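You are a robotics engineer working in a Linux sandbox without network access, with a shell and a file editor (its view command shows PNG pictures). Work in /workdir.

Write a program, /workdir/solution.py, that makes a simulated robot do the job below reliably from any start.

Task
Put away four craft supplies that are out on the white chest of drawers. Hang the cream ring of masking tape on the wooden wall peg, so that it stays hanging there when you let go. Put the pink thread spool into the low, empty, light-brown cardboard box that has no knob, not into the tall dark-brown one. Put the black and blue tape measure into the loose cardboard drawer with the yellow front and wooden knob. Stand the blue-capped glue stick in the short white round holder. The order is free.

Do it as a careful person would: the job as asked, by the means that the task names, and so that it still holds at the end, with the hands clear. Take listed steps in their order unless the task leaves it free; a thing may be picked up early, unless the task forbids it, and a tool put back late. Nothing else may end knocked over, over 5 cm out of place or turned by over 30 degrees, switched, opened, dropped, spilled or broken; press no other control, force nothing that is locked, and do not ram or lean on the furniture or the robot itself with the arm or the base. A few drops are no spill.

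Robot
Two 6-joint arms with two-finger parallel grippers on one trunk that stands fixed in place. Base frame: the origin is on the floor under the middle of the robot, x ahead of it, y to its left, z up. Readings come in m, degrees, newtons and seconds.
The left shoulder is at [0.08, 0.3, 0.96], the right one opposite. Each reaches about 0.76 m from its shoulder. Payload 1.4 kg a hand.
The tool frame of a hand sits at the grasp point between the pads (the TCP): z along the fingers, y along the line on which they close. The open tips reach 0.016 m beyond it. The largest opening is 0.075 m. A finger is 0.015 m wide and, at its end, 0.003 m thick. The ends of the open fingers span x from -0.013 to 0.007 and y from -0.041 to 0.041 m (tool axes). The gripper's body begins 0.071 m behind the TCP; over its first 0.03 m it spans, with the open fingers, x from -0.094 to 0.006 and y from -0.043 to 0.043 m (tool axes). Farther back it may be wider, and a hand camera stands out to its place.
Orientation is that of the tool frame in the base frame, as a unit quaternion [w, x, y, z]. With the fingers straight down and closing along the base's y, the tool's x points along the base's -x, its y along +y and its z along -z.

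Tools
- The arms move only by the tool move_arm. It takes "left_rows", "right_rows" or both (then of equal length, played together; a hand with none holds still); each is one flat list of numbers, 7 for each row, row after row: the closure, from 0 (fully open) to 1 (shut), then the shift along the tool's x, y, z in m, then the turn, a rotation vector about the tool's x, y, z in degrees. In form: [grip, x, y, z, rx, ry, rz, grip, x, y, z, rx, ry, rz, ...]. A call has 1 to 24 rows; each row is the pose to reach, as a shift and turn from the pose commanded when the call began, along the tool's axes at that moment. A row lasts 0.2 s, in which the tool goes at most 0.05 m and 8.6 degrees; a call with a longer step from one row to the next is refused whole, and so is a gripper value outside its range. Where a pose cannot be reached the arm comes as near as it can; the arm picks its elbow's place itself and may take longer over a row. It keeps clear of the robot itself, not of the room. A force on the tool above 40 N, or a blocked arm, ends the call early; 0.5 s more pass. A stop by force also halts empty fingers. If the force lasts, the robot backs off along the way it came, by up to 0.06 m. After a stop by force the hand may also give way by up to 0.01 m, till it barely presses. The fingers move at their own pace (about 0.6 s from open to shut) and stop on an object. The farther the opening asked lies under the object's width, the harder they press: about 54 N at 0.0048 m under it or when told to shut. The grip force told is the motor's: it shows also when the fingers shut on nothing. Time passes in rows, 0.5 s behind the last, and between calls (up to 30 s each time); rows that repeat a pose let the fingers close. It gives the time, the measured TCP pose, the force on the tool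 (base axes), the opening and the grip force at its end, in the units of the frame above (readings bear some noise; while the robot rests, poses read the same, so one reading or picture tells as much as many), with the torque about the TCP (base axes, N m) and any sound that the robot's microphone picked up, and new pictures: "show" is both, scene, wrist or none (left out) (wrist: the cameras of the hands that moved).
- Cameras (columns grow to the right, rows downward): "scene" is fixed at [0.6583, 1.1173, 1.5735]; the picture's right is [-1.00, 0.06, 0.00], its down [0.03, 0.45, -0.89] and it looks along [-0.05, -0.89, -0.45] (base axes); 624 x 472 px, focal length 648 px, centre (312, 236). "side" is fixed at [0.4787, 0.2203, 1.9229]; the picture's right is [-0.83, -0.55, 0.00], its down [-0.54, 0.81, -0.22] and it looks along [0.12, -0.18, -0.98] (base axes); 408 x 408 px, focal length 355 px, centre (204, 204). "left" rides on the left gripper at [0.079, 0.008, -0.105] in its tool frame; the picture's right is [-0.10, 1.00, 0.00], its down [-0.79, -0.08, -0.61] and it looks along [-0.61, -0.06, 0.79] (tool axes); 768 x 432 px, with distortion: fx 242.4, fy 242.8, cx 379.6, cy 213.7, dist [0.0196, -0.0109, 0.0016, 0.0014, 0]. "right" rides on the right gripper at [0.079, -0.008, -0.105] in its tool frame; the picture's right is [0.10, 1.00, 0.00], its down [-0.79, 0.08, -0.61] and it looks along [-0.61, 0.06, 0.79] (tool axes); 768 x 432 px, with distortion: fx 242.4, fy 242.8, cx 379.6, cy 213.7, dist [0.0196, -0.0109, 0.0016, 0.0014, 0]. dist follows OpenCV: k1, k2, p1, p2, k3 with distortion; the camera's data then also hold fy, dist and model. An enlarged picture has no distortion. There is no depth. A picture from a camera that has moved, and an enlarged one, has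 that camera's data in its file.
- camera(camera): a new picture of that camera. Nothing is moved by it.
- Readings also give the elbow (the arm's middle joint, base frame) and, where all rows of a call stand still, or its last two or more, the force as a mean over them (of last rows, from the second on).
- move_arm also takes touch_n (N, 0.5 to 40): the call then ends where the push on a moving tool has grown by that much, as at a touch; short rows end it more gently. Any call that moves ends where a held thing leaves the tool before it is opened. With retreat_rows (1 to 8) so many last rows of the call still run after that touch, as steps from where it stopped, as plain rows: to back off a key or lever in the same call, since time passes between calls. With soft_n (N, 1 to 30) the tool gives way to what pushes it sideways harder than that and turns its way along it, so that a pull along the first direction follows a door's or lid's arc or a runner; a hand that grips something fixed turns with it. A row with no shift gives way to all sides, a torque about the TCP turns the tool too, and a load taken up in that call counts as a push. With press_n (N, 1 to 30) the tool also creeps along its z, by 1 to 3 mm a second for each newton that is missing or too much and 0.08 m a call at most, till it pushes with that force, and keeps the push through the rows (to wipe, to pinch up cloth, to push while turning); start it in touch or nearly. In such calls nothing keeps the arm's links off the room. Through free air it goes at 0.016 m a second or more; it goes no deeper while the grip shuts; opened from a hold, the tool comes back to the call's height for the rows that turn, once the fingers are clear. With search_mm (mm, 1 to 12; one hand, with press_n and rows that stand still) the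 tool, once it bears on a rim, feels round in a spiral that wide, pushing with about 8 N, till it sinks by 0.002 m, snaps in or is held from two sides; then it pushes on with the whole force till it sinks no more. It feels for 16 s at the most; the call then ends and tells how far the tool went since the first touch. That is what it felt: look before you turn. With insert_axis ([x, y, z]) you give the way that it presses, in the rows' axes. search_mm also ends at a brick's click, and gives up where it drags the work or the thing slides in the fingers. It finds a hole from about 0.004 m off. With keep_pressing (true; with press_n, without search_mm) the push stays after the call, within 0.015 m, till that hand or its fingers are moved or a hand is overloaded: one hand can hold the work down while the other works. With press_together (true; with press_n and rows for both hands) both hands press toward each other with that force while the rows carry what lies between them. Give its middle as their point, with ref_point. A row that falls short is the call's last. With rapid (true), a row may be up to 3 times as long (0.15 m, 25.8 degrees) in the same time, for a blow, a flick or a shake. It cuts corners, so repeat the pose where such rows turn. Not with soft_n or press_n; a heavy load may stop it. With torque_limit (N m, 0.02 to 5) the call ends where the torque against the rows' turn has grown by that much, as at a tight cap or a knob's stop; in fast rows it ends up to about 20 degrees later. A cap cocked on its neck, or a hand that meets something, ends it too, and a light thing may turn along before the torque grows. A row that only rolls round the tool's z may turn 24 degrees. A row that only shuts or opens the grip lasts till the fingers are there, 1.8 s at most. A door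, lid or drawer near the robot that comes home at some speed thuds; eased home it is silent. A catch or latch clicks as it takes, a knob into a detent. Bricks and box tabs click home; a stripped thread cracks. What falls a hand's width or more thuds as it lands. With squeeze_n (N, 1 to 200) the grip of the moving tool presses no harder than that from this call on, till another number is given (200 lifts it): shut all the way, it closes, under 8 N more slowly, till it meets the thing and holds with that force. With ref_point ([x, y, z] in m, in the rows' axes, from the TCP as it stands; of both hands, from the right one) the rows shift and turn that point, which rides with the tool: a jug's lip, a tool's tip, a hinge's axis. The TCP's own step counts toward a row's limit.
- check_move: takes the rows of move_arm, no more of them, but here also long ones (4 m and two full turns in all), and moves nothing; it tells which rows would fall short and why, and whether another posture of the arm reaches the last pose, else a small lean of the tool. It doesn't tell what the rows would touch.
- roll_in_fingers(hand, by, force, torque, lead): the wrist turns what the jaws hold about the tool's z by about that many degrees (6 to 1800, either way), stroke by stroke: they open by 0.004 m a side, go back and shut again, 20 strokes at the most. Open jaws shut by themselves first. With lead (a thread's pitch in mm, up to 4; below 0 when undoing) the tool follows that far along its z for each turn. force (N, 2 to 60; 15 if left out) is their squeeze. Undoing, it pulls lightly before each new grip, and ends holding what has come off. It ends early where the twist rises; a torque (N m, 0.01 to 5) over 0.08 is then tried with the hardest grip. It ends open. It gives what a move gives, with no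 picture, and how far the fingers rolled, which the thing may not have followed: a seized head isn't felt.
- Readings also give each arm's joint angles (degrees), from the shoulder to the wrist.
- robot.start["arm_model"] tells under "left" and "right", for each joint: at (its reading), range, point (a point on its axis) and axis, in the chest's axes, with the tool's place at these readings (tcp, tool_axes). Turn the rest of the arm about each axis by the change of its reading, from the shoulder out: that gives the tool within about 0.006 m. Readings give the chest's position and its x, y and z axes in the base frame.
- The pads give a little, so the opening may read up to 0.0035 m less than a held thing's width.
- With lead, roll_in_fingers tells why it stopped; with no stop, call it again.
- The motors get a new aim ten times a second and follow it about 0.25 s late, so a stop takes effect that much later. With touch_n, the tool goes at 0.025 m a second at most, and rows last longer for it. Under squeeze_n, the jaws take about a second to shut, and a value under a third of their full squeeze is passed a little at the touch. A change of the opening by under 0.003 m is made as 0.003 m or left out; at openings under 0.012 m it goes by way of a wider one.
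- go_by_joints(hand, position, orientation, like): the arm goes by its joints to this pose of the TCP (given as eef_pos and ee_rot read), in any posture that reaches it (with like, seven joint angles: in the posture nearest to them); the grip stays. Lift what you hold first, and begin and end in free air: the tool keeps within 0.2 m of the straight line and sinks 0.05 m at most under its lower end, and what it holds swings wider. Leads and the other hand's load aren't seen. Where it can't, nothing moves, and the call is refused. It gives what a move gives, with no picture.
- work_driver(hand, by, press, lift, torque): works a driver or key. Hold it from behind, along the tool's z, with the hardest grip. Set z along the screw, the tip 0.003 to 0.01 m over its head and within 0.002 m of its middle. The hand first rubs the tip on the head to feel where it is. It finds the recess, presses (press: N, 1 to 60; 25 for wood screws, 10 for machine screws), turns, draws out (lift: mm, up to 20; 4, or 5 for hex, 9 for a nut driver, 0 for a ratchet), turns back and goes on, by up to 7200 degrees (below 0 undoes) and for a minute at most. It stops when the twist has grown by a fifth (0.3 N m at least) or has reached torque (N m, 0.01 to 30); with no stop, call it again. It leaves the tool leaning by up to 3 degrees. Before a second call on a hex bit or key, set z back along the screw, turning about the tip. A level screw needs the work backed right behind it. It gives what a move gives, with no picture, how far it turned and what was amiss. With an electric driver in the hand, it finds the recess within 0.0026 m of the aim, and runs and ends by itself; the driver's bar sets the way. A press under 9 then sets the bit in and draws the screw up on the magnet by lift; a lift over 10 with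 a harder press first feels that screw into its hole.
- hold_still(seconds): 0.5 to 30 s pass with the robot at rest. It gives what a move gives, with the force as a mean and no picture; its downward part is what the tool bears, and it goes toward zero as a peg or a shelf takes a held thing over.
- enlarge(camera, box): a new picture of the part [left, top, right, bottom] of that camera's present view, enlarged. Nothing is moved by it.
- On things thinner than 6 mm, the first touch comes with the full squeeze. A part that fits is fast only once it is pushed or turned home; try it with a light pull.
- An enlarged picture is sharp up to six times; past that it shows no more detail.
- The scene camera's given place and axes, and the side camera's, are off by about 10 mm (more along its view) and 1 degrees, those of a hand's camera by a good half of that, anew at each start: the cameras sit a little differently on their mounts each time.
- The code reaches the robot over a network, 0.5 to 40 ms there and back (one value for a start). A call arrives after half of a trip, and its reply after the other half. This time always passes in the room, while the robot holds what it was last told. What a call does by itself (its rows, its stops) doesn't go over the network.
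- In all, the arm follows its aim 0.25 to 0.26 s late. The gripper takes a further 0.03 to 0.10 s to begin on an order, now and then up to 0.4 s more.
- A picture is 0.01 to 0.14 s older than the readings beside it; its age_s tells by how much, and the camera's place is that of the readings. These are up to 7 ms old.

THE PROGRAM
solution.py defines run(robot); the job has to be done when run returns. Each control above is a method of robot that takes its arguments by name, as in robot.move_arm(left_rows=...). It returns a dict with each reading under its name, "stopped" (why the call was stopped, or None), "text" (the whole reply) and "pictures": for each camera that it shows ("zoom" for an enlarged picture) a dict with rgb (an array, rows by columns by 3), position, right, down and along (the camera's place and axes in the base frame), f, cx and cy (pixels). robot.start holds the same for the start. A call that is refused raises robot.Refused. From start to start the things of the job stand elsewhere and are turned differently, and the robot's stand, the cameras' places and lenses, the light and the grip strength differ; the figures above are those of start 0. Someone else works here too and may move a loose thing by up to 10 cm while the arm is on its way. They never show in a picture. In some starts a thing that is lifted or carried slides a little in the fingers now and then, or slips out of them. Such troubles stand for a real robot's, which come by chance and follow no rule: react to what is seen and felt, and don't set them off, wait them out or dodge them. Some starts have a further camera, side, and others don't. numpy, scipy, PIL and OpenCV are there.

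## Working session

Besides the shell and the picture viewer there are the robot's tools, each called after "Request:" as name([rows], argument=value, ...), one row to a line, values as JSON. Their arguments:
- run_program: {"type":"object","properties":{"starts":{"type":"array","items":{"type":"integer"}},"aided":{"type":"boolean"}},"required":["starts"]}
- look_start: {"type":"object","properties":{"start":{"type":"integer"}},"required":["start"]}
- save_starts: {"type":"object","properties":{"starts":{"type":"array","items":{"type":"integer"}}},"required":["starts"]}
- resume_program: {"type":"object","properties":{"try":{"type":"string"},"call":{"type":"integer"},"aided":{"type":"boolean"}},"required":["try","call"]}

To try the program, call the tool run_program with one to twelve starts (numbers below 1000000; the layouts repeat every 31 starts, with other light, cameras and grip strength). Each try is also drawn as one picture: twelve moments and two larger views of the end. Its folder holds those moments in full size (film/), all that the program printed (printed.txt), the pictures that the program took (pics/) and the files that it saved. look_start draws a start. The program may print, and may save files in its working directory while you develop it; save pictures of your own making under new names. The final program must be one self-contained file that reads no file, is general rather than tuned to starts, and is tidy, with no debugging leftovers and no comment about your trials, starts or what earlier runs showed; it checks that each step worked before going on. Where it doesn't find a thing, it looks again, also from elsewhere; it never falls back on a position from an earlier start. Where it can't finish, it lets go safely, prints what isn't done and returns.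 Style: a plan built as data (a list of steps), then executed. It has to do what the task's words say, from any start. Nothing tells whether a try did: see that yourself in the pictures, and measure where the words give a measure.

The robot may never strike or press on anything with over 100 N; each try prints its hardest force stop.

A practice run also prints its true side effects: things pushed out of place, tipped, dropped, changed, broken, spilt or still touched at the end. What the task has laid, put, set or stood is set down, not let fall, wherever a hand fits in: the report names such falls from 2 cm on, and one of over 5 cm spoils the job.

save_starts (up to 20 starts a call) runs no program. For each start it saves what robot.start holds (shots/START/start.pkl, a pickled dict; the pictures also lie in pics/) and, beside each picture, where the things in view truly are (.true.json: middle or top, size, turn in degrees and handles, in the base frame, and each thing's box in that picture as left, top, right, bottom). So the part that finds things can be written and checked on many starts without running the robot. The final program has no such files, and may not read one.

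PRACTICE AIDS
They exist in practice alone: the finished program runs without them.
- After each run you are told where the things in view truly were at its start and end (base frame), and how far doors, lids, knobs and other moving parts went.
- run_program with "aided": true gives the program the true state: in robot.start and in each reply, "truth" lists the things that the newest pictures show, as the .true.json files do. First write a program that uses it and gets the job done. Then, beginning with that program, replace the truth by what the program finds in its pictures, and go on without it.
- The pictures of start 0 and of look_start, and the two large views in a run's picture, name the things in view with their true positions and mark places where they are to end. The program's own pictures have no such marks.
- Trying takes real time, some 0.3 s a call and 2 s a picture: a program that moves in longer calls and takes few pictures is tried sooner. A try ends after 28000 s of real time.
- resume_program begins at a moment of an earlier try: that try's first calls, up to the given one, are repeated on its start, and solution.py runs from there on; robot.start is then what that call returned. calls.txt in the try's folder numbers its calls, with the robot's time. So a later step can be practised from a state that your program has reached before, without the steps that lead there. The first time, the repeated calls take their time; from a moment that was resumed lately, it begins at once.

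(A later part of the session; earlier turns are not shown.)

```bash
cd /workdir && ls -la . src dev && wc -l src/* dev/hooks.py && cat build.sh
```

```text
.:
total 120
drwxr-xr-x 10 agent agent  4096 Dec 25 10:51 .
drwxr-xr-x 22 root  root   4096 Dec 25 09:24 ..
-rwxr-xr-x  1 agent agent   184 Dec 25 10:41 build.sh
drwxr-xr-x  2 agent agent  4096 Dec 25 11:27 dev
drwxr-xr-x  2 agent agent  4096 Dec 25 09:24 pics
drwxr-xr-x 20 agent agent  4096 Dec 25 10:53 runs
drwxr-xr-x 42 agent agent  4096 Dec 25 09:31 shots
-rw-r--r--  1 agent agent 76626 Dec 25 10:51 solution.py
drwxr-xr-x  2 agent agent  4096 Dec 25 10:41 src
drwxr-xr-x  2 agent agent  4096 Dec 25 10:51 src_v1
drwxr-xr-x  3 agent agent  4096 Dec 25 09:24 start0
drwxr-xr-x  2 agent agent  4096 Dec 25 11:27 view

dev:
total 139128
drwxr-xr-x  2 agent agent      4096 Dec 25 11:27 .
drwxr-xr-x 10 agent agent      4096 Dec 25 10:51 ..
-rw-r--r--  1 agent agent       818 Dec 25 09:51 armerr.py
-rw-r--r--  1 agent agent      2215 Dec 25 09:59 armerr2.py
-rw-r--r--  1 agent agent 142272538 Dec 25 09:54 cams.pkl
-rw-r--r--  1 agent agent      1844 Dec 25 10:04 crop.py
-rw-r--r--  1 agent agent      1419 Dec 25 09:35 e1.py
-rw-r--r--  1 agent agent      1208 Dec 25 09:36 e2.py
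-rw-r--r--  1 agent agent      1341 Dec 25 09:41 e3.py
-rw-r--r--  1 agent agent      1248 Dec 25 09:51 e4.py
-rw-r--r--  1 agent agent      3327 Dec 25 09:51 explib.py
-rw-r--r--  1 agent agent      1717 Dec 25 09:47 fingers.py
-rw-r--r--  1 agent agent      1101 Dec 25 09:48 fingers2.py
-rw-r--r--  1 agent agent      2368 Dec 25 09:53 fitcams.py
-rw-r--r--  1 agent agent      4410 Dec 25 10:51 hooks.py
-rw-r--r--  1 agent agent      1816 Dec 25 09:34 kin.py
-rw-r--r--  1 agent agent      1793 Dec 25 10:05 lib.py
-rw-r--r--  1 agent agent       471 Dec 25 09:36 mm.py
-rw-r--r--  1 agent agent       509 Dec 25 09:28 mont.py
-rwxr-xr-x  1 agent agent       461 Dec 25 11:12 par.sh
-rw-r--r--  1 agent agent      1401 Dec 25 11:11 replay.py
-rw-r--r--  1 agent agent      2138 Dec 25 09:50 shapefit.py
-rw-r--r--  1 agent agent      1635 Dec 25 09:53 shapefit2.py
-rw-r--r--  1 agent agent       793 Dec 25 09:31 summ.py
-rw-r--r--  1 agent agent       603 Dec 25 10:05 t_arm.py
-rw-r--r--  1 agent agent      2229 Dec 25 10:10 t_chest.py
-rw-r--r--  1 agent agent       828 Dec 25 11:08 t_expo.py
-rw-r--r--  1 agent agent      1628 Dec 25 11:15 t_feat.py
-rw-r--r--  1 agent agent       625 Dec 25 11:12 t_feat2.py
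-rw-r--r--  1 agent agent       848 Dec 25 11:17 t_follow.py
-rw-r--r--  1 agent agent       406 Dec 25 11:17 t_follow2.py
-rw-r--r--  1 agent agent       549 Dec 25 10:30 t_lock.py
-rw-r--r--  1 agent agent      1072 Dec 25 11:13 t_low.py
-rw-r--r--  1 agent agent       403 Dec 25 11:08 t_moves.py
-rw-r--r--  1 agent agent      1148 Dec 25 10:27 t_peg.py
-rw-r--r--  1 agent agent      1070 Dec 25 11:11 t_pix.py
-rw-r--r--  1 agent agent      1502 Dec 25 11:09 t_pixplot.py
-rw-r--r--  1 agent agent       637 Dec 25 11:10 t_pixtab.py
-rw-r--r--  1 agent agent      1634 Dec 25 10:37 t_plan.py
-rw-r--r--  1 agent agent       595 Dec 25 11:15 t_stamp.py
-rw-r--r--  1 agent agent      2028 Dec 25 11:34 t_stress.py
-rw-r--r--  1 agent agent       803 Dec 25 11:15 t_surv2.py
-rw-r--r--  1 agent agent      1369 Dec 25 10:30 t_survey.py
-rw-r--r--  1 agent agent       818 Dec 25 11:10 t_white.py
-rw-r--r--  1 agent agent      1404 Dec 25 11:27 t_why.py
-rw-r--r--  1 agent agent      2150 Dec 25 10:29 t_world.py
-rw-r--r--  1 agent agent       772 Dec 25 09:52 zoomcheck.py

src:
total 108
drwxr-xr-x  2 agent agent  4096 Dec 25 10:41 .
drwxr-xr-x 10 agent agent  4096 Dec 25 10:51 ..
-rw-r--r--  1 agent agent  8315 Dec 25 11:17 a_geom.py
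-rw-r--r--  1 agent agent  4296 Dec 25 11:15 b_cat.py
-rw-r--r--  1 agent agent 11699 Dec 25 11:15 c_pic.py
-rw-r--r--  1 agent agent  3293 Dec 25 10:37 d_arm.py
-rw-r--r--  1 agent agent 10598 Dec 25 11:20 e_world.py
-rw-r--r--  1 agent agent  8690 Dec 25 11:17 f_find.py
-rw-r--r--  1 agent agent 17213 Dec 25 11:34 g_plan.py
-rw-r--r--  1 agent agent   963 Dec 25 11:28 h_steps.py
-rw-r--r--  1 agent agent 12688 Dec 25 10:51 i_work.py
  214 src/a_geom.py
   79 src/b_cat.py
  206 src/c_pic.py
   60 src/d_arm.py
  204 src/e_world.py
  165 src/f_find.py
  342 src/g_plan.py
   24 src/h_steps.py
  273 src/i_work.py
   72 dev/hooks.py
 1639 total
#!/bin/sh
cd /workdir; cat src/[a-z]_*.py > solution.py
[ "$1" = dev ] && cat dev/hooks.py >> solution.py
python -c "compile(open('solution.py').read(),'s','exec')"; wc -l solution.py
```

```bash
cd /workdir && cat src/a_*.py src/b_*.py
```

```text
"""Put away four craft supplies with a two-armed robot.

Everything is seen through the hand cameras.  Shape models of the chest, the things on it
and the robot's own fingers are matched to every picture, which tells both where the things
are and where the hand truly is.  Grasps and paths are planned against the same models.
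"""
import itertools
import operator
from dataclasses import dataclass

import cv2
import numpy as np
from scipy import ndimage
from scipy.spatial import ConvexHull
from scipy.spatial.transform import Rotation

MM = 0.001
DEG = np.pi / 180
X, Y, Z = np.eye(3)
HANDS = ('left', 'right')
RANDOM = np.random.default_rng(0)


# ---------------------------------------------------------------------------------------------
# Geometry: poses are 4 x 4 matrices, alone or in stacks
# ---------------------------------------------------------------------------------------------

def pose(place=(0, 0, 0), turn=(0, 0, 0)):
    """The pose at `place`, turned by the rotation vector `turn`."""
    place, turn = np.broadcast_arrays(np.asarray(place, float), np.asarray(turn, float))
    T = np.zeros(place.shape[:-1] + (4, 4))
    T[..., :3, :3] = Rotation.from_rotvec(turn.reshape(-1, 3).copy()).as_matrix().reshape(turn.shape + (3,))
    T[..., :3, 3] = place
    T[..., 3, 3] = 1
    return T


def turned(axis, angle):
    return pose(turn=np.multiply.outer(angle, axis))


def shifted(T, shift):
    return pose(shift) @ T


def frame(place, *axes):
    T = pose(place)
    T[:3, :3] = Rotation.from_matrix(np.column_stack(axes)).as_matrix()
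    return T


def inv(T):
    result = T.copy()
    result[..., :3, :3] = np.swapaxes(T[..., :3, :3], -1, -2)
    result[..., :3, 3:] = -result[..., :3, :3] @ T[..., :3, 3:]
    return result


def apply(T, points):
    return points @ np.swapaxes(T[..., :3, :3], -1, -2) + T[..., None, :3, 3]


def place_of(T):
    return T[..., :3, 3]


def turn_of(T):
    return Rotation.from_matrix(T[..., :3, :3].reshape(-1, 3, 3)).as_rotvec().reshape(place_of(T).shape)


def norm(v):
    return np.linalg.norm(v, axis=-1)


def unit(v):
    return v / np.maximum(norm(v), 1e-12)[..., None]


def dot(a, b):
    return (a * b).sum(-1)


def angle_about(axis, a, b):
    """The turn about `axis` that takes the direction of `a` to that of `b`."""
    return np.arctan2(dot(axis, np.cross(a, b)), dot(a, b) - dot(a, axis) * dot(b, axis))


def evolve(cost, guesses, stages, keep=30, brood=400):
    """Minimises cost(guesses, stage) by breeding from the best guesses, once for each stage."""
    for stage in stages:
        costs = cost(guesses, stage)
        order = np.argsort(costs)[:keep]
        best = guesses[order]
        spread = RANDOM.normal(size=(brood, len(best))) @ (best - best.mean(0)) / np.sqrt(len(best))
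        offspring = RANDOM.choice(best, brood) + spread * RANDOM.uniform(0.1, 1.2, (brood, 1))
        guesses = np.vstack([best, offspring])
    return best[0], costs[order[0]]


# ---------------------------------------------------------------------------------------------
# Shapes: convex parts, which may be hollow
# ---------------------------------------------------------------------------------------------

class Hull:
    """A convex polyhedron with its face planes and sample points along its edges."""

    def __init__(self, corners):
        self.corners = np.asarray(corners, float)
        hull = ConvexHull(self.corners)
        self.planes = np.unique(hull.equations.round(7), axis=0)
        spacing = np.clip(norm(np.ptp(self.corners, axis=0)) / 60, 1.5 * MM, 5 * MM)
        samples = []
        for i, (corner_ids, others) in enumerate(zip(hull.simplices, hull.neighbors)):
            for k, j in enumerate(others):
                n1, n2 = hull.equations[i, :3], hull.equations[j, :3]
                if i < j and n1 @ n2 < 0.9999:
                    a, b = self.corners[np.delete(corner_ids, k)]
                    count = int(np.ceil(norm(b - a) / spacing))
                    along = unit(b - a)
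                    samples += [(a + (b - a) * (s + 0.5) / count, along, n1, n2) for s in range(count)]
        self.edges = np.array(samples)

    def distance(self, points):
        return (points @ self.planes[:, :3].T + self.planes[:, 3]).max(-1)

    def beyond_walls(self, points):
        walls = self.planes[np.abs(self.planes[:, 2]) < 0.01]
        return (points @ walls[:, :3].T + walls[:, 3]).max(-1, initial=-1)

    def span(self, origin, rays):
        """Where rays enter and leave the hull; those that miss it leave before they enter."""
        slope = rays @ self.planes[:, :3].T
        slope[slope == 0] = 1e-12
        t = -(self.planes[:, :3] @ origin + self.planes[:, 3]) / slope
        return np.where(slope < 0, t, 0).max(1), np.where(slope > 0, t, np.inf).min(1)


class Part:
    """A convex piece of one colour, less a convex cavity that is lined with another."""

    def __init__(self, colour, corners, cavity=None, lining=None):
        self.colour, self.lining = colour, lining or colour
        self.outer = Hull(corners)
        self.cavity = None if cavity is None else Hull(cavity)
        self.low, self.high = self.outer.corners.min(0), self.outer.corners.max(0)
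        self.centre = (self.low + self.high) / 2
        self.radius = norm(self.outer.corners - self.centre).max()

    def distance(self, points):
        """Distance of points from the part, negative inside it; a cavity's floor is left out."""
        def past_edge(sideways, upward):
            return np.hypot(sideways.clip(0), upward.clip(0)) + np.maximum(sideways, upward).clip(None, 0)
        above, outside = points[:, 2] - self.high[2], self.outer.beyond_walls(points)
        distance = np.maximum(self.outer.distance(points), past_edge(outside, above))
        return np.maximum(distance, past_edge(-self.cavity.beyond_walls(points), above)) if self.cavity else distance

    def hit(self, origin, rays):
        """How far each ray gets (infinite for a miss) and whether it ends on the lining."""
        near, far = self.outer.span(origin, rays)
        lined = np.zeros(len(rays), bool)
        if self.cavity:
            enter, leave = self.cavity.span(origin, rays)
            lined = (enter < leave) & (enter < near + 0.1 * MM) & (leave > near)
            near = np.where(lined, leave, near)
        return np.where(near < far - 0.1 * MM, near, np.inf), lined

    def outline(self, eye):
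        """Edge samples (point, direction) that may show from `eye`: silhouettes and sharp edges."""
        e = self.outer.edges
        sight = eye - e[:, 0]
        front1, front2 = dot(sight, e[:, 2]) > 0, dot(sight, e[:, 3]) > 0
        edges = e[(front1 != front2) | (front1 & (dot(e[:, 2], e[:, 3]) < 0.5))]
        if self.cavity:
            e = self.cavity.edges
            edges = np.concatenate([edges, e[dot(e[:, 2], e[:, 3]) < 0.5]])
        return edges[:, :2]


def prism(outline, bottom, top):
    """Corners, in metres, of an upright prism given in millimetres."""
    return np.array([(x, y, z) for z in (bottom, top) for x, y in outline]) * MM


def circle(diameter, x=0, y=0, sides=32):
    angles = np.arange(sides) * 2 * np.pi / sides
    return np.column_stack([np.cos(angles), np.sin(angles)]) * diameter / 2 + (x, y)


def oblong(length, width, x=0, y=0):
    return np.array([(-1, -1), (1, -1), (1, 1), (-1, 1)]) * (length / 2, width / 2) + (x, y)


def open_box(colour, length, width, height, wall):
    return Part(colour, prism(oblong(length, width), 0, height),
                prism(oblong(length - 2 * wall, width - 2 * wall), wall, height))


def cup(colour, diameter, height, wall, lining=None, floor=None):
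    return Part(colour, prism(circle(diameter), 0, height),
                prism(circle(diameter - 2 * wall), wall if floor is None else floor, height), lining)


def block(colour, x, y, z):
    """A block between the bounds x, y and z, in metres."""
    return Part(colour, list(itertools.product(x, y, z)))


def lathed(colour, *profile, sides=20):
    """A round part whose profile is given as pairs of height and diameter, in millimetres."""
    return Part(colour, [(x * MM, y * MM, z * MM) for z, diameter in profile for x, y in circle(diameter, sides=sides)])


def moved(T, part):
    return Part(part.colour, apply(T, part.outer.corners))


# ---------------------------------------------------------------------------------------------
# What things look like.  Each shape has its origin in the middle of its foot.
# ---------------------------------------------------------------------------------------------

def finger(side):
    """One finger's parts in the tool frame, with the jaws shut."""
    def section(z, back, inner, outer):
        return [(x * MM, side * y * MM, z * MM) for x in (back, 7) for y in (inner, outer)]
    cuts = [section(16, -6, 0.1, 2.1), section(-12, -30, 0.75, 7), section(-55, -69, 3.9, 25)]
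    return [Part('black', cuts[0] + cuts[1]), Part('black', cuts[1] + cuts[2])]


def chest_top():
    """The top of the chest, with the only two edges that stand out sharply: the front and the left."""
    top = block('white', (0, CHEST_DEPTH), (-CHEST_WIDTH, 0), (-0.5 * MM, 0))
    top.outer.edges = top.outer.edges[(top.outer.edges[:, 0, :2] == 0).any(1)]
    return top


def rings(diameter, *heights):
    return np.array([(x, y, z) for z in heights for x, y in circle(diameter, sides=8)]) * MM


def lying(half_width, half_height, axis=Y):
    return pose(Z * half_width * MM, axis * 90 * DEG) @ pose(-Z * half_height * MM)


@dataclass
class Kind:
    parts: list
    mark: str                # its most telling colour
    marks: np.ndarray        # points at which that colour shows from above
    repeats: int = 0         # the turn in degrees after which it looks the same; 0 if it is round
    toppled: tuple = ()      # the poses in which it can rest besides upright

    def __post_init__(self):
        self.corners = np.vstack([part.outer.corners for part in self.parts])
        self.centre = (self.corners.min(0) + self.corners.max(0)) / 2
        self.skin = thinned(np.vstack([part.outer.edges[:, 0] for part in self.parts]), 8 * MM)


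def thinned(points, spacing):
    return points[np.unique((points / spacing).round(), axis=0, return_index=True)[1]]


CHEST_HEIGHT, CHEST_DEPTH, CHEST_WIDTH = 0.84, 0.474, 0.9
MEASURE_OUTLINE = np.vstack([circle(67, 0, 33)[:17], [(-34, 4), (-30, 0), (30, 0), (34, 4)]])
ON_EDGE = turned(X, 90 * DEG)
KINDS = {
    'spool': Kind([lathed('pink', (4, 26.5), (36, 26.5)), lathed('grey', (0, 30), (4, 30)),
                   lathed('grey', (36, 30), (40, 30))],
                  'pink', rings(10, 10, 22), toppled=(lying(15, 20),)),
    'glue': Kind([lathed('blue', (61, 24), (94, 24), (97.5, 18)), lathed('grey', (0, 24), (61, 24))],
                 'blue', rings(12, 70, 88), toppled=(lying(12, 48),)),
    'measure': Kind([Part('black', apply(ON_EDGE, prism(MEASURE_OUTLINE, -15, 15))),
                     Part('blue', apply(ON_EDGE, prism(circle(54, 0, 34, 24), -16, 16)))],
                    'black', rings(40, 30, 55) * (1, 0.3, 1), 180, (lying(16, 33, X),)),
    'ring': Kind([cup('cream', 112, 25, 18, 'buff', floor=0)], 'cream', rings(96, 12, 24)),
    'tumbler': Kind([cup('sky', 70, 130, 3)], 'sky', rings(50, 20, 110)),
    'holder': Kind([cup('grey', 72, 95, 3, 'card')], 'card', rings(48, 95)),
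    'tall box': Kind([open_box('brown', 95, 70, 108, 6)], 'brown', rings(55, 15, 60), 180),
    'drawer': Kind([open_box('card', 104, 77.5, 53.5, 2.5), Part('yellow', prism(oblong(1, 80, 52.5), 0, 55)),
                    moved(pose((0.053, 0, 0.0275), Y * 90 * DEG), lathed('tan', (0, 6), (11, 14), (16, 8), sides=12))],
                   'card', rings(65, 8, 45), 360),
    'box': Kind([open_box('tan', 100, 80, 50, 2.5)], 'tan', rings(65, 8, 45), 180),
    'stamp': Kind([Part('wood', prism(oblong(59, 29), 3, 16)), lathed('wood', (10, 15), (48, 12), sides=12),
                   lathed('wood', (30, 6), (56, 26), (64, 29), (72, 24), (77, 12), sides=12)],
                  'wood', rings(14, 15, 62), 180),
    'peg': Kind([Part('wood', prism(oblong(8, 60, 4), -57, 43)),
                 moved(turned(Y, -90 * DEG), lathed('wood', (0, 12), (86, 12), sides=16))],
                'wood', apply(turned(Y, 90 * DEG), rings(50, 0)) * (1, 1, 1.6)),
}
FINGERS = {'finger+': 1, 'finger-': -1}
SHAPES = {name: kind.parts for name, kind in KINDS.items()}
SHAPES.update({name: finger(side) for name, side in FINGERS.items()})
SHAPES['palm'] = [block('black', (-0.095, 0.007), (-0.045, 0.045), (-0.095, -0.058))]
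SHAPES['chest'] = [chest_top()]
```

```bash
cd /workdir && cat src/c_*.py src/d_*.py
```

```text
# ---------------------------------------------------------------------------------------------
# Pictures and colours
# ---------------------------------------------------------------------------------------------

# A pixel's tone is its brightness, warmth (red against blue) and tint (magenta against green),
# in hundredths of a logarithm, taken against the lit chest top.  Shade is warmer than light, so
# each colour is a curve: rows of brightness, warmth, tint and scatter, from dark to bright.
COLOURS = {
    'white': [(-30, 0, 0, 2), (30, 0, 0, 2)],
    'grey': [(-210, 7, -1, 3.5), (-80, 6, -0.5, 2.5), (30, 1, -0.5, 2)],
    'cream': [(-180, 15, -4, 4), (-100, 14, -4.5, 3.5), (-40, 9.5, -4, 2), (30, 6.5, -3, 1.7)],
    'tan': [(-250, 32, -10, 10), (-190, 39, -10, 8), (-140, 33, -9, 4), (-20, 32, -11, 2.5)],
    'card': [(-320, 10, 0, 9), (-240, 27, -4, 8), (-160, 28, -6, 5), (-110, 25.5, -6.5, 3.5), (-20, 24, -7, 2.5)],
    'buff': [(-260, 22, -4, 6), (-160, 22, -5, 5), (-110, 17, -4, 3), (-60, 17, -4, 2.5)],
    'yellow': [(-210, 37, -20, 6), (-120, 41, -22, 4), (-20, 39, -23, 3)],
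    'blue': [(-260, -25, 8, 9), (-160, -35, 11, 7), (-70, -42, 12, 9), (-20, -30, 10, 10)],
    'sky': [(-160, -1, -2, 3), (-120, -3, -2, 3), (-70, -10, -2, 3), (10, -10, -2, 2)],
    'pink': [(-260, 19, 22, 8), (-160, 19, 29, 6), (-30, 16, 36, 5)],
    'black': [(-320, 4, 1, 6), (-220, 6, 1, 4.5), (-100, 1, 1, 2.5)],
    'brown': [(-200, 42, -6, 5), (-70, 45, -4, 3)],
    'wood': [(-210, 32, -5, 5), (-120, 34, -4, 4), (-20, 36, -6, 4.5)],
}
COLOUR_NAMES = list(COLOURS)
TONES = np.float32([[1 / 3, 1 / 2, 1 / 2], [1 / 3, 0, -1], [1 / 3, -1 / 2, 1 / 2]]) * 100
OPPONENTS = np.float32([[1.5, 0, 1 / 3], [-1.5, -1.5, 1 / 3], [0, 1.5, 1 / 3]])
NOTHING = -1
QUARTER_TURN = np.array([[0, 1], [-1, 0]])


def sample(image, pixels):
    """The image's values at pixel positions of any shape; beyond the border, the border's."""
    flat = pixels.reshape(-1, 2).astype(np.float32)
    padded = np.zeros((len(flat) // 1024 + 1, 1024, 2), np.float32)
    padded.reshape(-1, 2)[:len(flat)] = flat
    values = cv2.remap(image, padded, None, cv2.INTER_LINEAR, borderMode=cv2.BORDER_REPLICATE)
    return values.reshape(-1, *image.shape[2:])[:len(flat)].reshape(pixels.shape[:-1] + image.shape[2:])


def colour_cast(pictures):
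    """A camera's cast, from the coolest of the bright greys in its pictures: the lit chest top."""
    rgb = np.vstack([cv2.blur(data['rgb'], (5, 5))[::3, ::3].reshape(-1, 3) for data in pictures]) + 1.0
    warmth = np.log(rgb[:, 0] / rgb[:, 2])
    grey = (np.abs(warmth) < 0.22) & (rgb.max(1) < 245)
    grey &= rgb.min(1) > 0.6 * np.percentile(rgb[grey], 98)
    white = rgb[grey & (np.abs(warmth - np.percentile(warmth[grey], 15)) < 0.02)].mean(0)
    return np.float32(white / white.mean())


class Picture:
    """A picture freed of distortion and colour cast."""

    def __init__(self, data, white):
        self.focal = np.array([data['f'], data.get('fy', data['f'])])
        self.centre = np.array([data['cx'], data['cy']]) - 0.5
        rgb = np.asarray(data['rgb'], np.float32)
        self.size = np.array(rgb.shape[1::-1])
        if 'dist' in data:
            K = np.vstack([np.column_stack([np.diag(self.focal), self.centre]), Z])
            maps = cv2.initUndistortRectifyMap(K, np.asarray(data['dist'], float), None, K, tuple(self.size), cv2.CV_32FC1)
            rgb = cv2.remap(rgb, *maps, cv2.INTER_CUBIC, borderMode=cv2.BORDER_REPLICATE).clip(0, 255)
        rgb = cv2.GaussianBlur(rgb, (0, 0), 0.6)
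        self.rgb = np.where(rgb[..., 2:] > 248, rgb.mean(-1, keepdims=True), rgb / white)
        self.tone = np.log((self.rgb + 10) / 230) @ TONES
        self.level = cv2.GaussianBlur(self.rgb.mean(-1) + 10, (0, 0), 1)
        dx, dy = (cv2.Sobel(rgb @ OPPONENTS, cv2.CV_32F, i, 1 - i, scale=1 / 8) for i in (1, 0))
        self.structure = np.dstack([dot(dx, dx), 2 * dot(dx, dy), dot(dy, dy)])
        self.maps = {}

    def colour(self, index, blur=0):
        """How well each pixel agrees with a colour, from 0 to 1."""
        if (index, blur) not in self.maps:
            if blur:
                agreement = cv2.GaussianBlur(self.colour(index), (0, 0), blur)
            else:
                brightness, warmth, tint = np.moveaxis(self.tone, -1, 0)
                levels, *curves = np.transpose(COLOURS[COLOUR_NAMES[index]])
                due_warmth, due_tint, scatter = (np.interp(brightness, levels, curve) for curve in curves)
                off = ((warmth - due_warmth) ** 2 + 3 * (tint - due_tint) ** 2) / (2.2 * scatter) ** 2
                off += ((brightness - brightness.clip(levels[0], levels[-1])) / 20) ** 2
                agreement = np.float32(1 / (1 + off ** 1.5))
            self.maps[index, blur] = agreement
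        return self.maps[index, blur]

    def agreement(self, colours, pixels, blur=0):
        """Agreement of pixels (first axis: as `colours`) with their colours; 0 for NOTHING."""
        result = np.zeros(pixels.shape[:-1], np.float32)
        for index in np.unique(colours[colours != NOTHING]):
            result[colours == index] = sample(self.colour(index, blur), pixels[colours == index])
        return result

    def colouring(self, bodies, name, outline):
        """The colours that a body should show at pixels spread over it, and the agreement with them."""
        low, high = outline.min(0), outline.max(0)
        pixels = np.mgrid[low[0]:high[0]:20j, low[1]:high[1]:20j].reshape(2, -1).T
        around = pixels + np.array([(0, 0), (-1, -1), (-1, 1), (1, -1), (1, 1)])[:, None]
        _, colours, owners = (a.reshape(5, -1) for a in cast(bodies, self.rays(around.reshape(-1, 2))))
        within = ((owners == list(bodies).index(name)) & (colours == colours[0])).all(0)
        return np.column_stack([colours[0], self.agreement(colours[0], pixels)])[within]

    def contrast(self, pixels, direction):
        """How fast the picture changes at pixels along directions."""
        dx, dy = np.moveaxis(direction, -1, 0)
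        return np.sqrt(np.maximum(dot(sample(self.structure, pixels), np.stack([dx * dx, dx * dy, dy * dy], -1)), 0))

    def project(self, local):
        """Pixels of points given in the camera's frame."""
        return local[..., :2] / np.maximum(local[..., 2:], 1e-3) * self.focal + self.centre

    def rays(self, pixels):
        flat = (pixels - self.centre) / self.focal
        return unit(np.concatenate([flat, np.ones_like(flat[..., :1])], -1))

    def shows(self, pixels, border=4):
        return ((pixels > border) & (pixels < self.size - 1 - border)).all(-1)


def cast(bodies, rays):
    """Casts rays from the camera at bodies, given by name with their poses in the camera's frame.

    Gives for each ray the distance, the colour and the index of the body that it meets.
    """
    depth, colour, owner = np.full(len(rays), np.inf), np.full(len(rays), NOTHING), np.full(len(rays), NOTHING)
    for index, (name, T) in enumerate(bodies.items()):
        origin, local = place_of(inv(T)), rays @ T[:3, :3]
        for part in SHAPES[name]:
            toward = part.centre - origin
            ahead = np.maximum(local @ toward, 0)
            near = np.flatnonzero(toward @ toward - ahead ** 2 < part.radius ** 2)
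            if len(near):
                distance, lined = part.hit(origin, local[near])
                closer = distance < depth[near]
                near = near[closer]
                depth[near], owner[near] = distance[closer], index
                colour[near] = np.where(lined[closer], COLOUR_NAMES.index(part.lining), COLOUR_NAMES.index(part.colour))
    return depth, colour, owner


class Outline:
    """The edges that the wanted bodies should show in a picture, as sample points."""

    def __init__(self, picture, bodies, wanted):
        self.picture = picture
        found = [(name, part.outline(place_of(inv(bodies[name])))) for name in wanted for part in SHAPES[name]]
        owner = np.concatenate([np.full(len(edges), list(bodies).index(name)) for name, edges in found])
        own = np.concatenate([edges for _, edges in found])
        T = np.array(list(bodies.values()))[owner]
        local, along = np.einsum('nij,nkj->kni', T[:, :3, :3], own)
        local += place_of(T)
        pixel = picture.project(local)
        tangent = unit(picture.project(local + 1e-5 * along) - pixel)
        cells = np.column_stack([pixel // 3, np.abs(tangent[:, 0]) > 0.7, owner])
        keep = np.unique(cells, axis=0, return_index=True)[1]
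        self.whole = dict(zip(bodies, np.bincount(owner[keep], minlength=len(bodies))))
        keep = keep[(local[keep, 2] > 0.02) & picture.shows(pixel[keep])]
        keep = keep[cast(bodies, unit(local[keep]))[0] > norm(local[keep]) - 2.5 * MM]
        normal = tangent[keep] @ QUARTER_TURN
        sides = pixel[keep, None] + np.array([[-2], [2]]) * normal[:, None]
        _, colours, owners = (a.reshape(-1, 2) for a in cast(bodies, picture.rays(sides.reshape(-1, 2))))
        mine = owners == owner[keep, None]
        flip, real = ~mine[:, 0], mine.any(1)
        normal[flip], colours[flip] = -normal[flip], colours[flip, ::-1]
        keep = keep[real]
        self.owner = np.array(list(bodies))[owner[keep]]
        self.point, self.pixel, self.depth = own[keep, 0], pixel[keep], local[keep, 2]
        self.normal, (self.inside, outside) = normal[real], colours[real].T
        self.ending = np.where(self.inside != outside, self.inside, NOTHING)

    def __len__(self):
        return len(self.owner)

    def pixels(self, bodies):
        """Where the points show (points, guesses, 2) for stacks of guessed poses of the bodies."""
        local = np.zeros((len(next(iter(bodies.values()))), len(self), 3))
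        for name in set(self.owner):
            local[:, self.owner == name] = apply(bodies[name], self.point[self.owner == name])
        return self.picture.project(local).swapaxes(0, 1)

    def boundary(self, pixels, blur):
        """How well each point's colour ends there, for points put at pixels (points, guesses, 2)."""
        step = self.normal[:, None] * max(blur, 1.5)
        within, beyond = (self.picture.agreement(self.ending, pixels + s, blur) for s in (-step, step))
        return (within - beyond) * self.picture.shows(pixels, 0)

    def match(self, tolerance):
        """For each point the picture's most likely edge: its offset along the normal, and a weight."""
        picture, normal = self.picture, self.normal[:, None]
        steps = np.arange(-9, 10)
        pixels = self.pixel[:, None] + steps[:, None] * normal
        across = picture.contrast(pixels, normal)
        along = picture.contrast(pixels, normal @ QUARTER_TURN)
        clean = np.maximum((across - along) / sample(picture.level, pixels) - 0.008, 0)
        suit = clean / (clean + 0.04) * picture.shows(pixels, 2)
        suit *= np.maximum(*(picture.agreement(self.inside, pixels - k * normal) for k in (1.5, 2.5)))
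        suit *= 1 - 0.6 * picture.agreement(self.ending, pixels + 2.5 * normal)
        before, here, after = across[:, :-2], across[:, 1:-1], across[:, 2:]
        offset = steps[1:-1] + 0.5 * (before - after) / np.minimum(before - 2 * here + after, -1e-9)
        width = tolerance * self.blur()[:, None]
        weight = suit[:, 1:-1] * ((here > before) & (here >= after)) * np.exp(-0.5 * (offset / width) ** 2)
        best = np.arange(len(self)), weight.argmax(1)
        return offset[best].clip(-9, 9), weight[best]

    def blur(self):
        """How far off a true edge may lie, in pixels, through the picture's and the shape's flaws."""
        return np.hypot(0.8, 0.6 * MM * self.picture.focal[0] / self.depth)


# ---------------------------------------------------------------------------------------------
# The arms
# ---------------------------------------------------------------------------------------------

JOINTS = [0, 1, 3, 4, 5, 6]      # where the six real joints stand in the robot's lists
LEAST_BEND = 18 * DEG            # of the elbow
JAW_SPAN = 0.075


class Arm:
    """An arm's kinematics in the base frame.  A posture is its six joint angles."""

    def __init__(self, start, hand):
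        model = start['arm_model'][hand]
        trunk = frame(start['chest position'], *start['chest axes'])
        self.at, self.limits = (np.radians(model[key])[JOINTS] for key in ('at', 'range'))
        self.points = apply(trunk, np.array(model['point'])[JOINTS])
        self.axes = unit(np.array(model['axis'])[JOINTS]) @ trunk[:3, :3].T
        self.tool = trunk @ frame(model['tcp'], *model['tool_axes'])
        self.wrist = self.points[5] + self.axes[5] * ((self.points[4] - self.points[5]) @ self.axes[5])
        self.straight = self.at[2] - angle_about(self.axes[2], *np.diff(self.points[1:4], axis=0))

    def joint(self, index, change):
        T = turned(self.axes[index], change)
        T[..., :3, 3] = self.points[index] - T[..., :3, :3] @ self.points[index]
        return T

    def links(self, posture):
        """How each link has moved since the start."""
        return list(itertools.accumulate((self.joint(i, posture[..., i] - self.at[i]) for i in range(6)), np.matmul))

    def tool_at(self, posture):
        return self.links(posture)[-1] @ self.tool

    def posture_for(self, tool):
        """The posture that gives a tool pose, and its freedom: the angle left to the nearest limit."""
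        def carried(T, point):
            return T[..., :3, :3] @ point + place_of(T)
        points, axes = self.points, self.axes
        motion = tool @ inv(self.tool)
        swing = angle_about(axes[0], self.wrist - points[0], carried(motion, self.wrist) - points[0])
        motion = self.joint(0, -swing) @ motion
        pointing = motion[..., :3, :3] @ axes[5]
        wrist_axis = unit(np.cross(axes[3], pointing)) * np.sign(np.cross(axes[3], axes[5]) @ axes[4])
        pitch = angle_about(axes[3], axes[4], wrist_axis)
        reach = carried(motion, self.wrist) - points[1] - carried(turned(axes[3], pitch), self.wrist - points[3])
        upper, fore = points[2] - points[1], points[3] - points[2]
        cosine = (dot(reach, reach) - upper @ upper - fore @ fore) / (2 * norm(upper) * norm(fore))
        bend = np.arccos(cosine.clip(-1, 1))
        elbow = self.straight + bend - self.at[2]
        shoulder = angle_about(axes[1], upper + carried(turned(axes[2], elbow), fore), reach)
        hand = turned(axes[3], -pitch) @ motion
        wave = angle_about(axes[4], axes[5], hand[..., :3, :3] @ axes[5])
        roll = angle_about(axes[5], axes[4], (turned(axes[4], -wave) @ hand)[..., :3, :3] @ axes[4])
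        posture = self.at + np.stack([swing, shoulder, elbow, pitch - shoulder - elbow, wave, roll], -1)
        posture = (posture + np.pi) % (2 * np.pi) - np.pi
        freedom = np.minimum(posture - self.limits[:, 0], self.limits[:, 1] - posture).min(-1)
        return posture, np.minimum(freedom, bend - LEAST_BEND - np.maximum(cosine - 1, 0))
```

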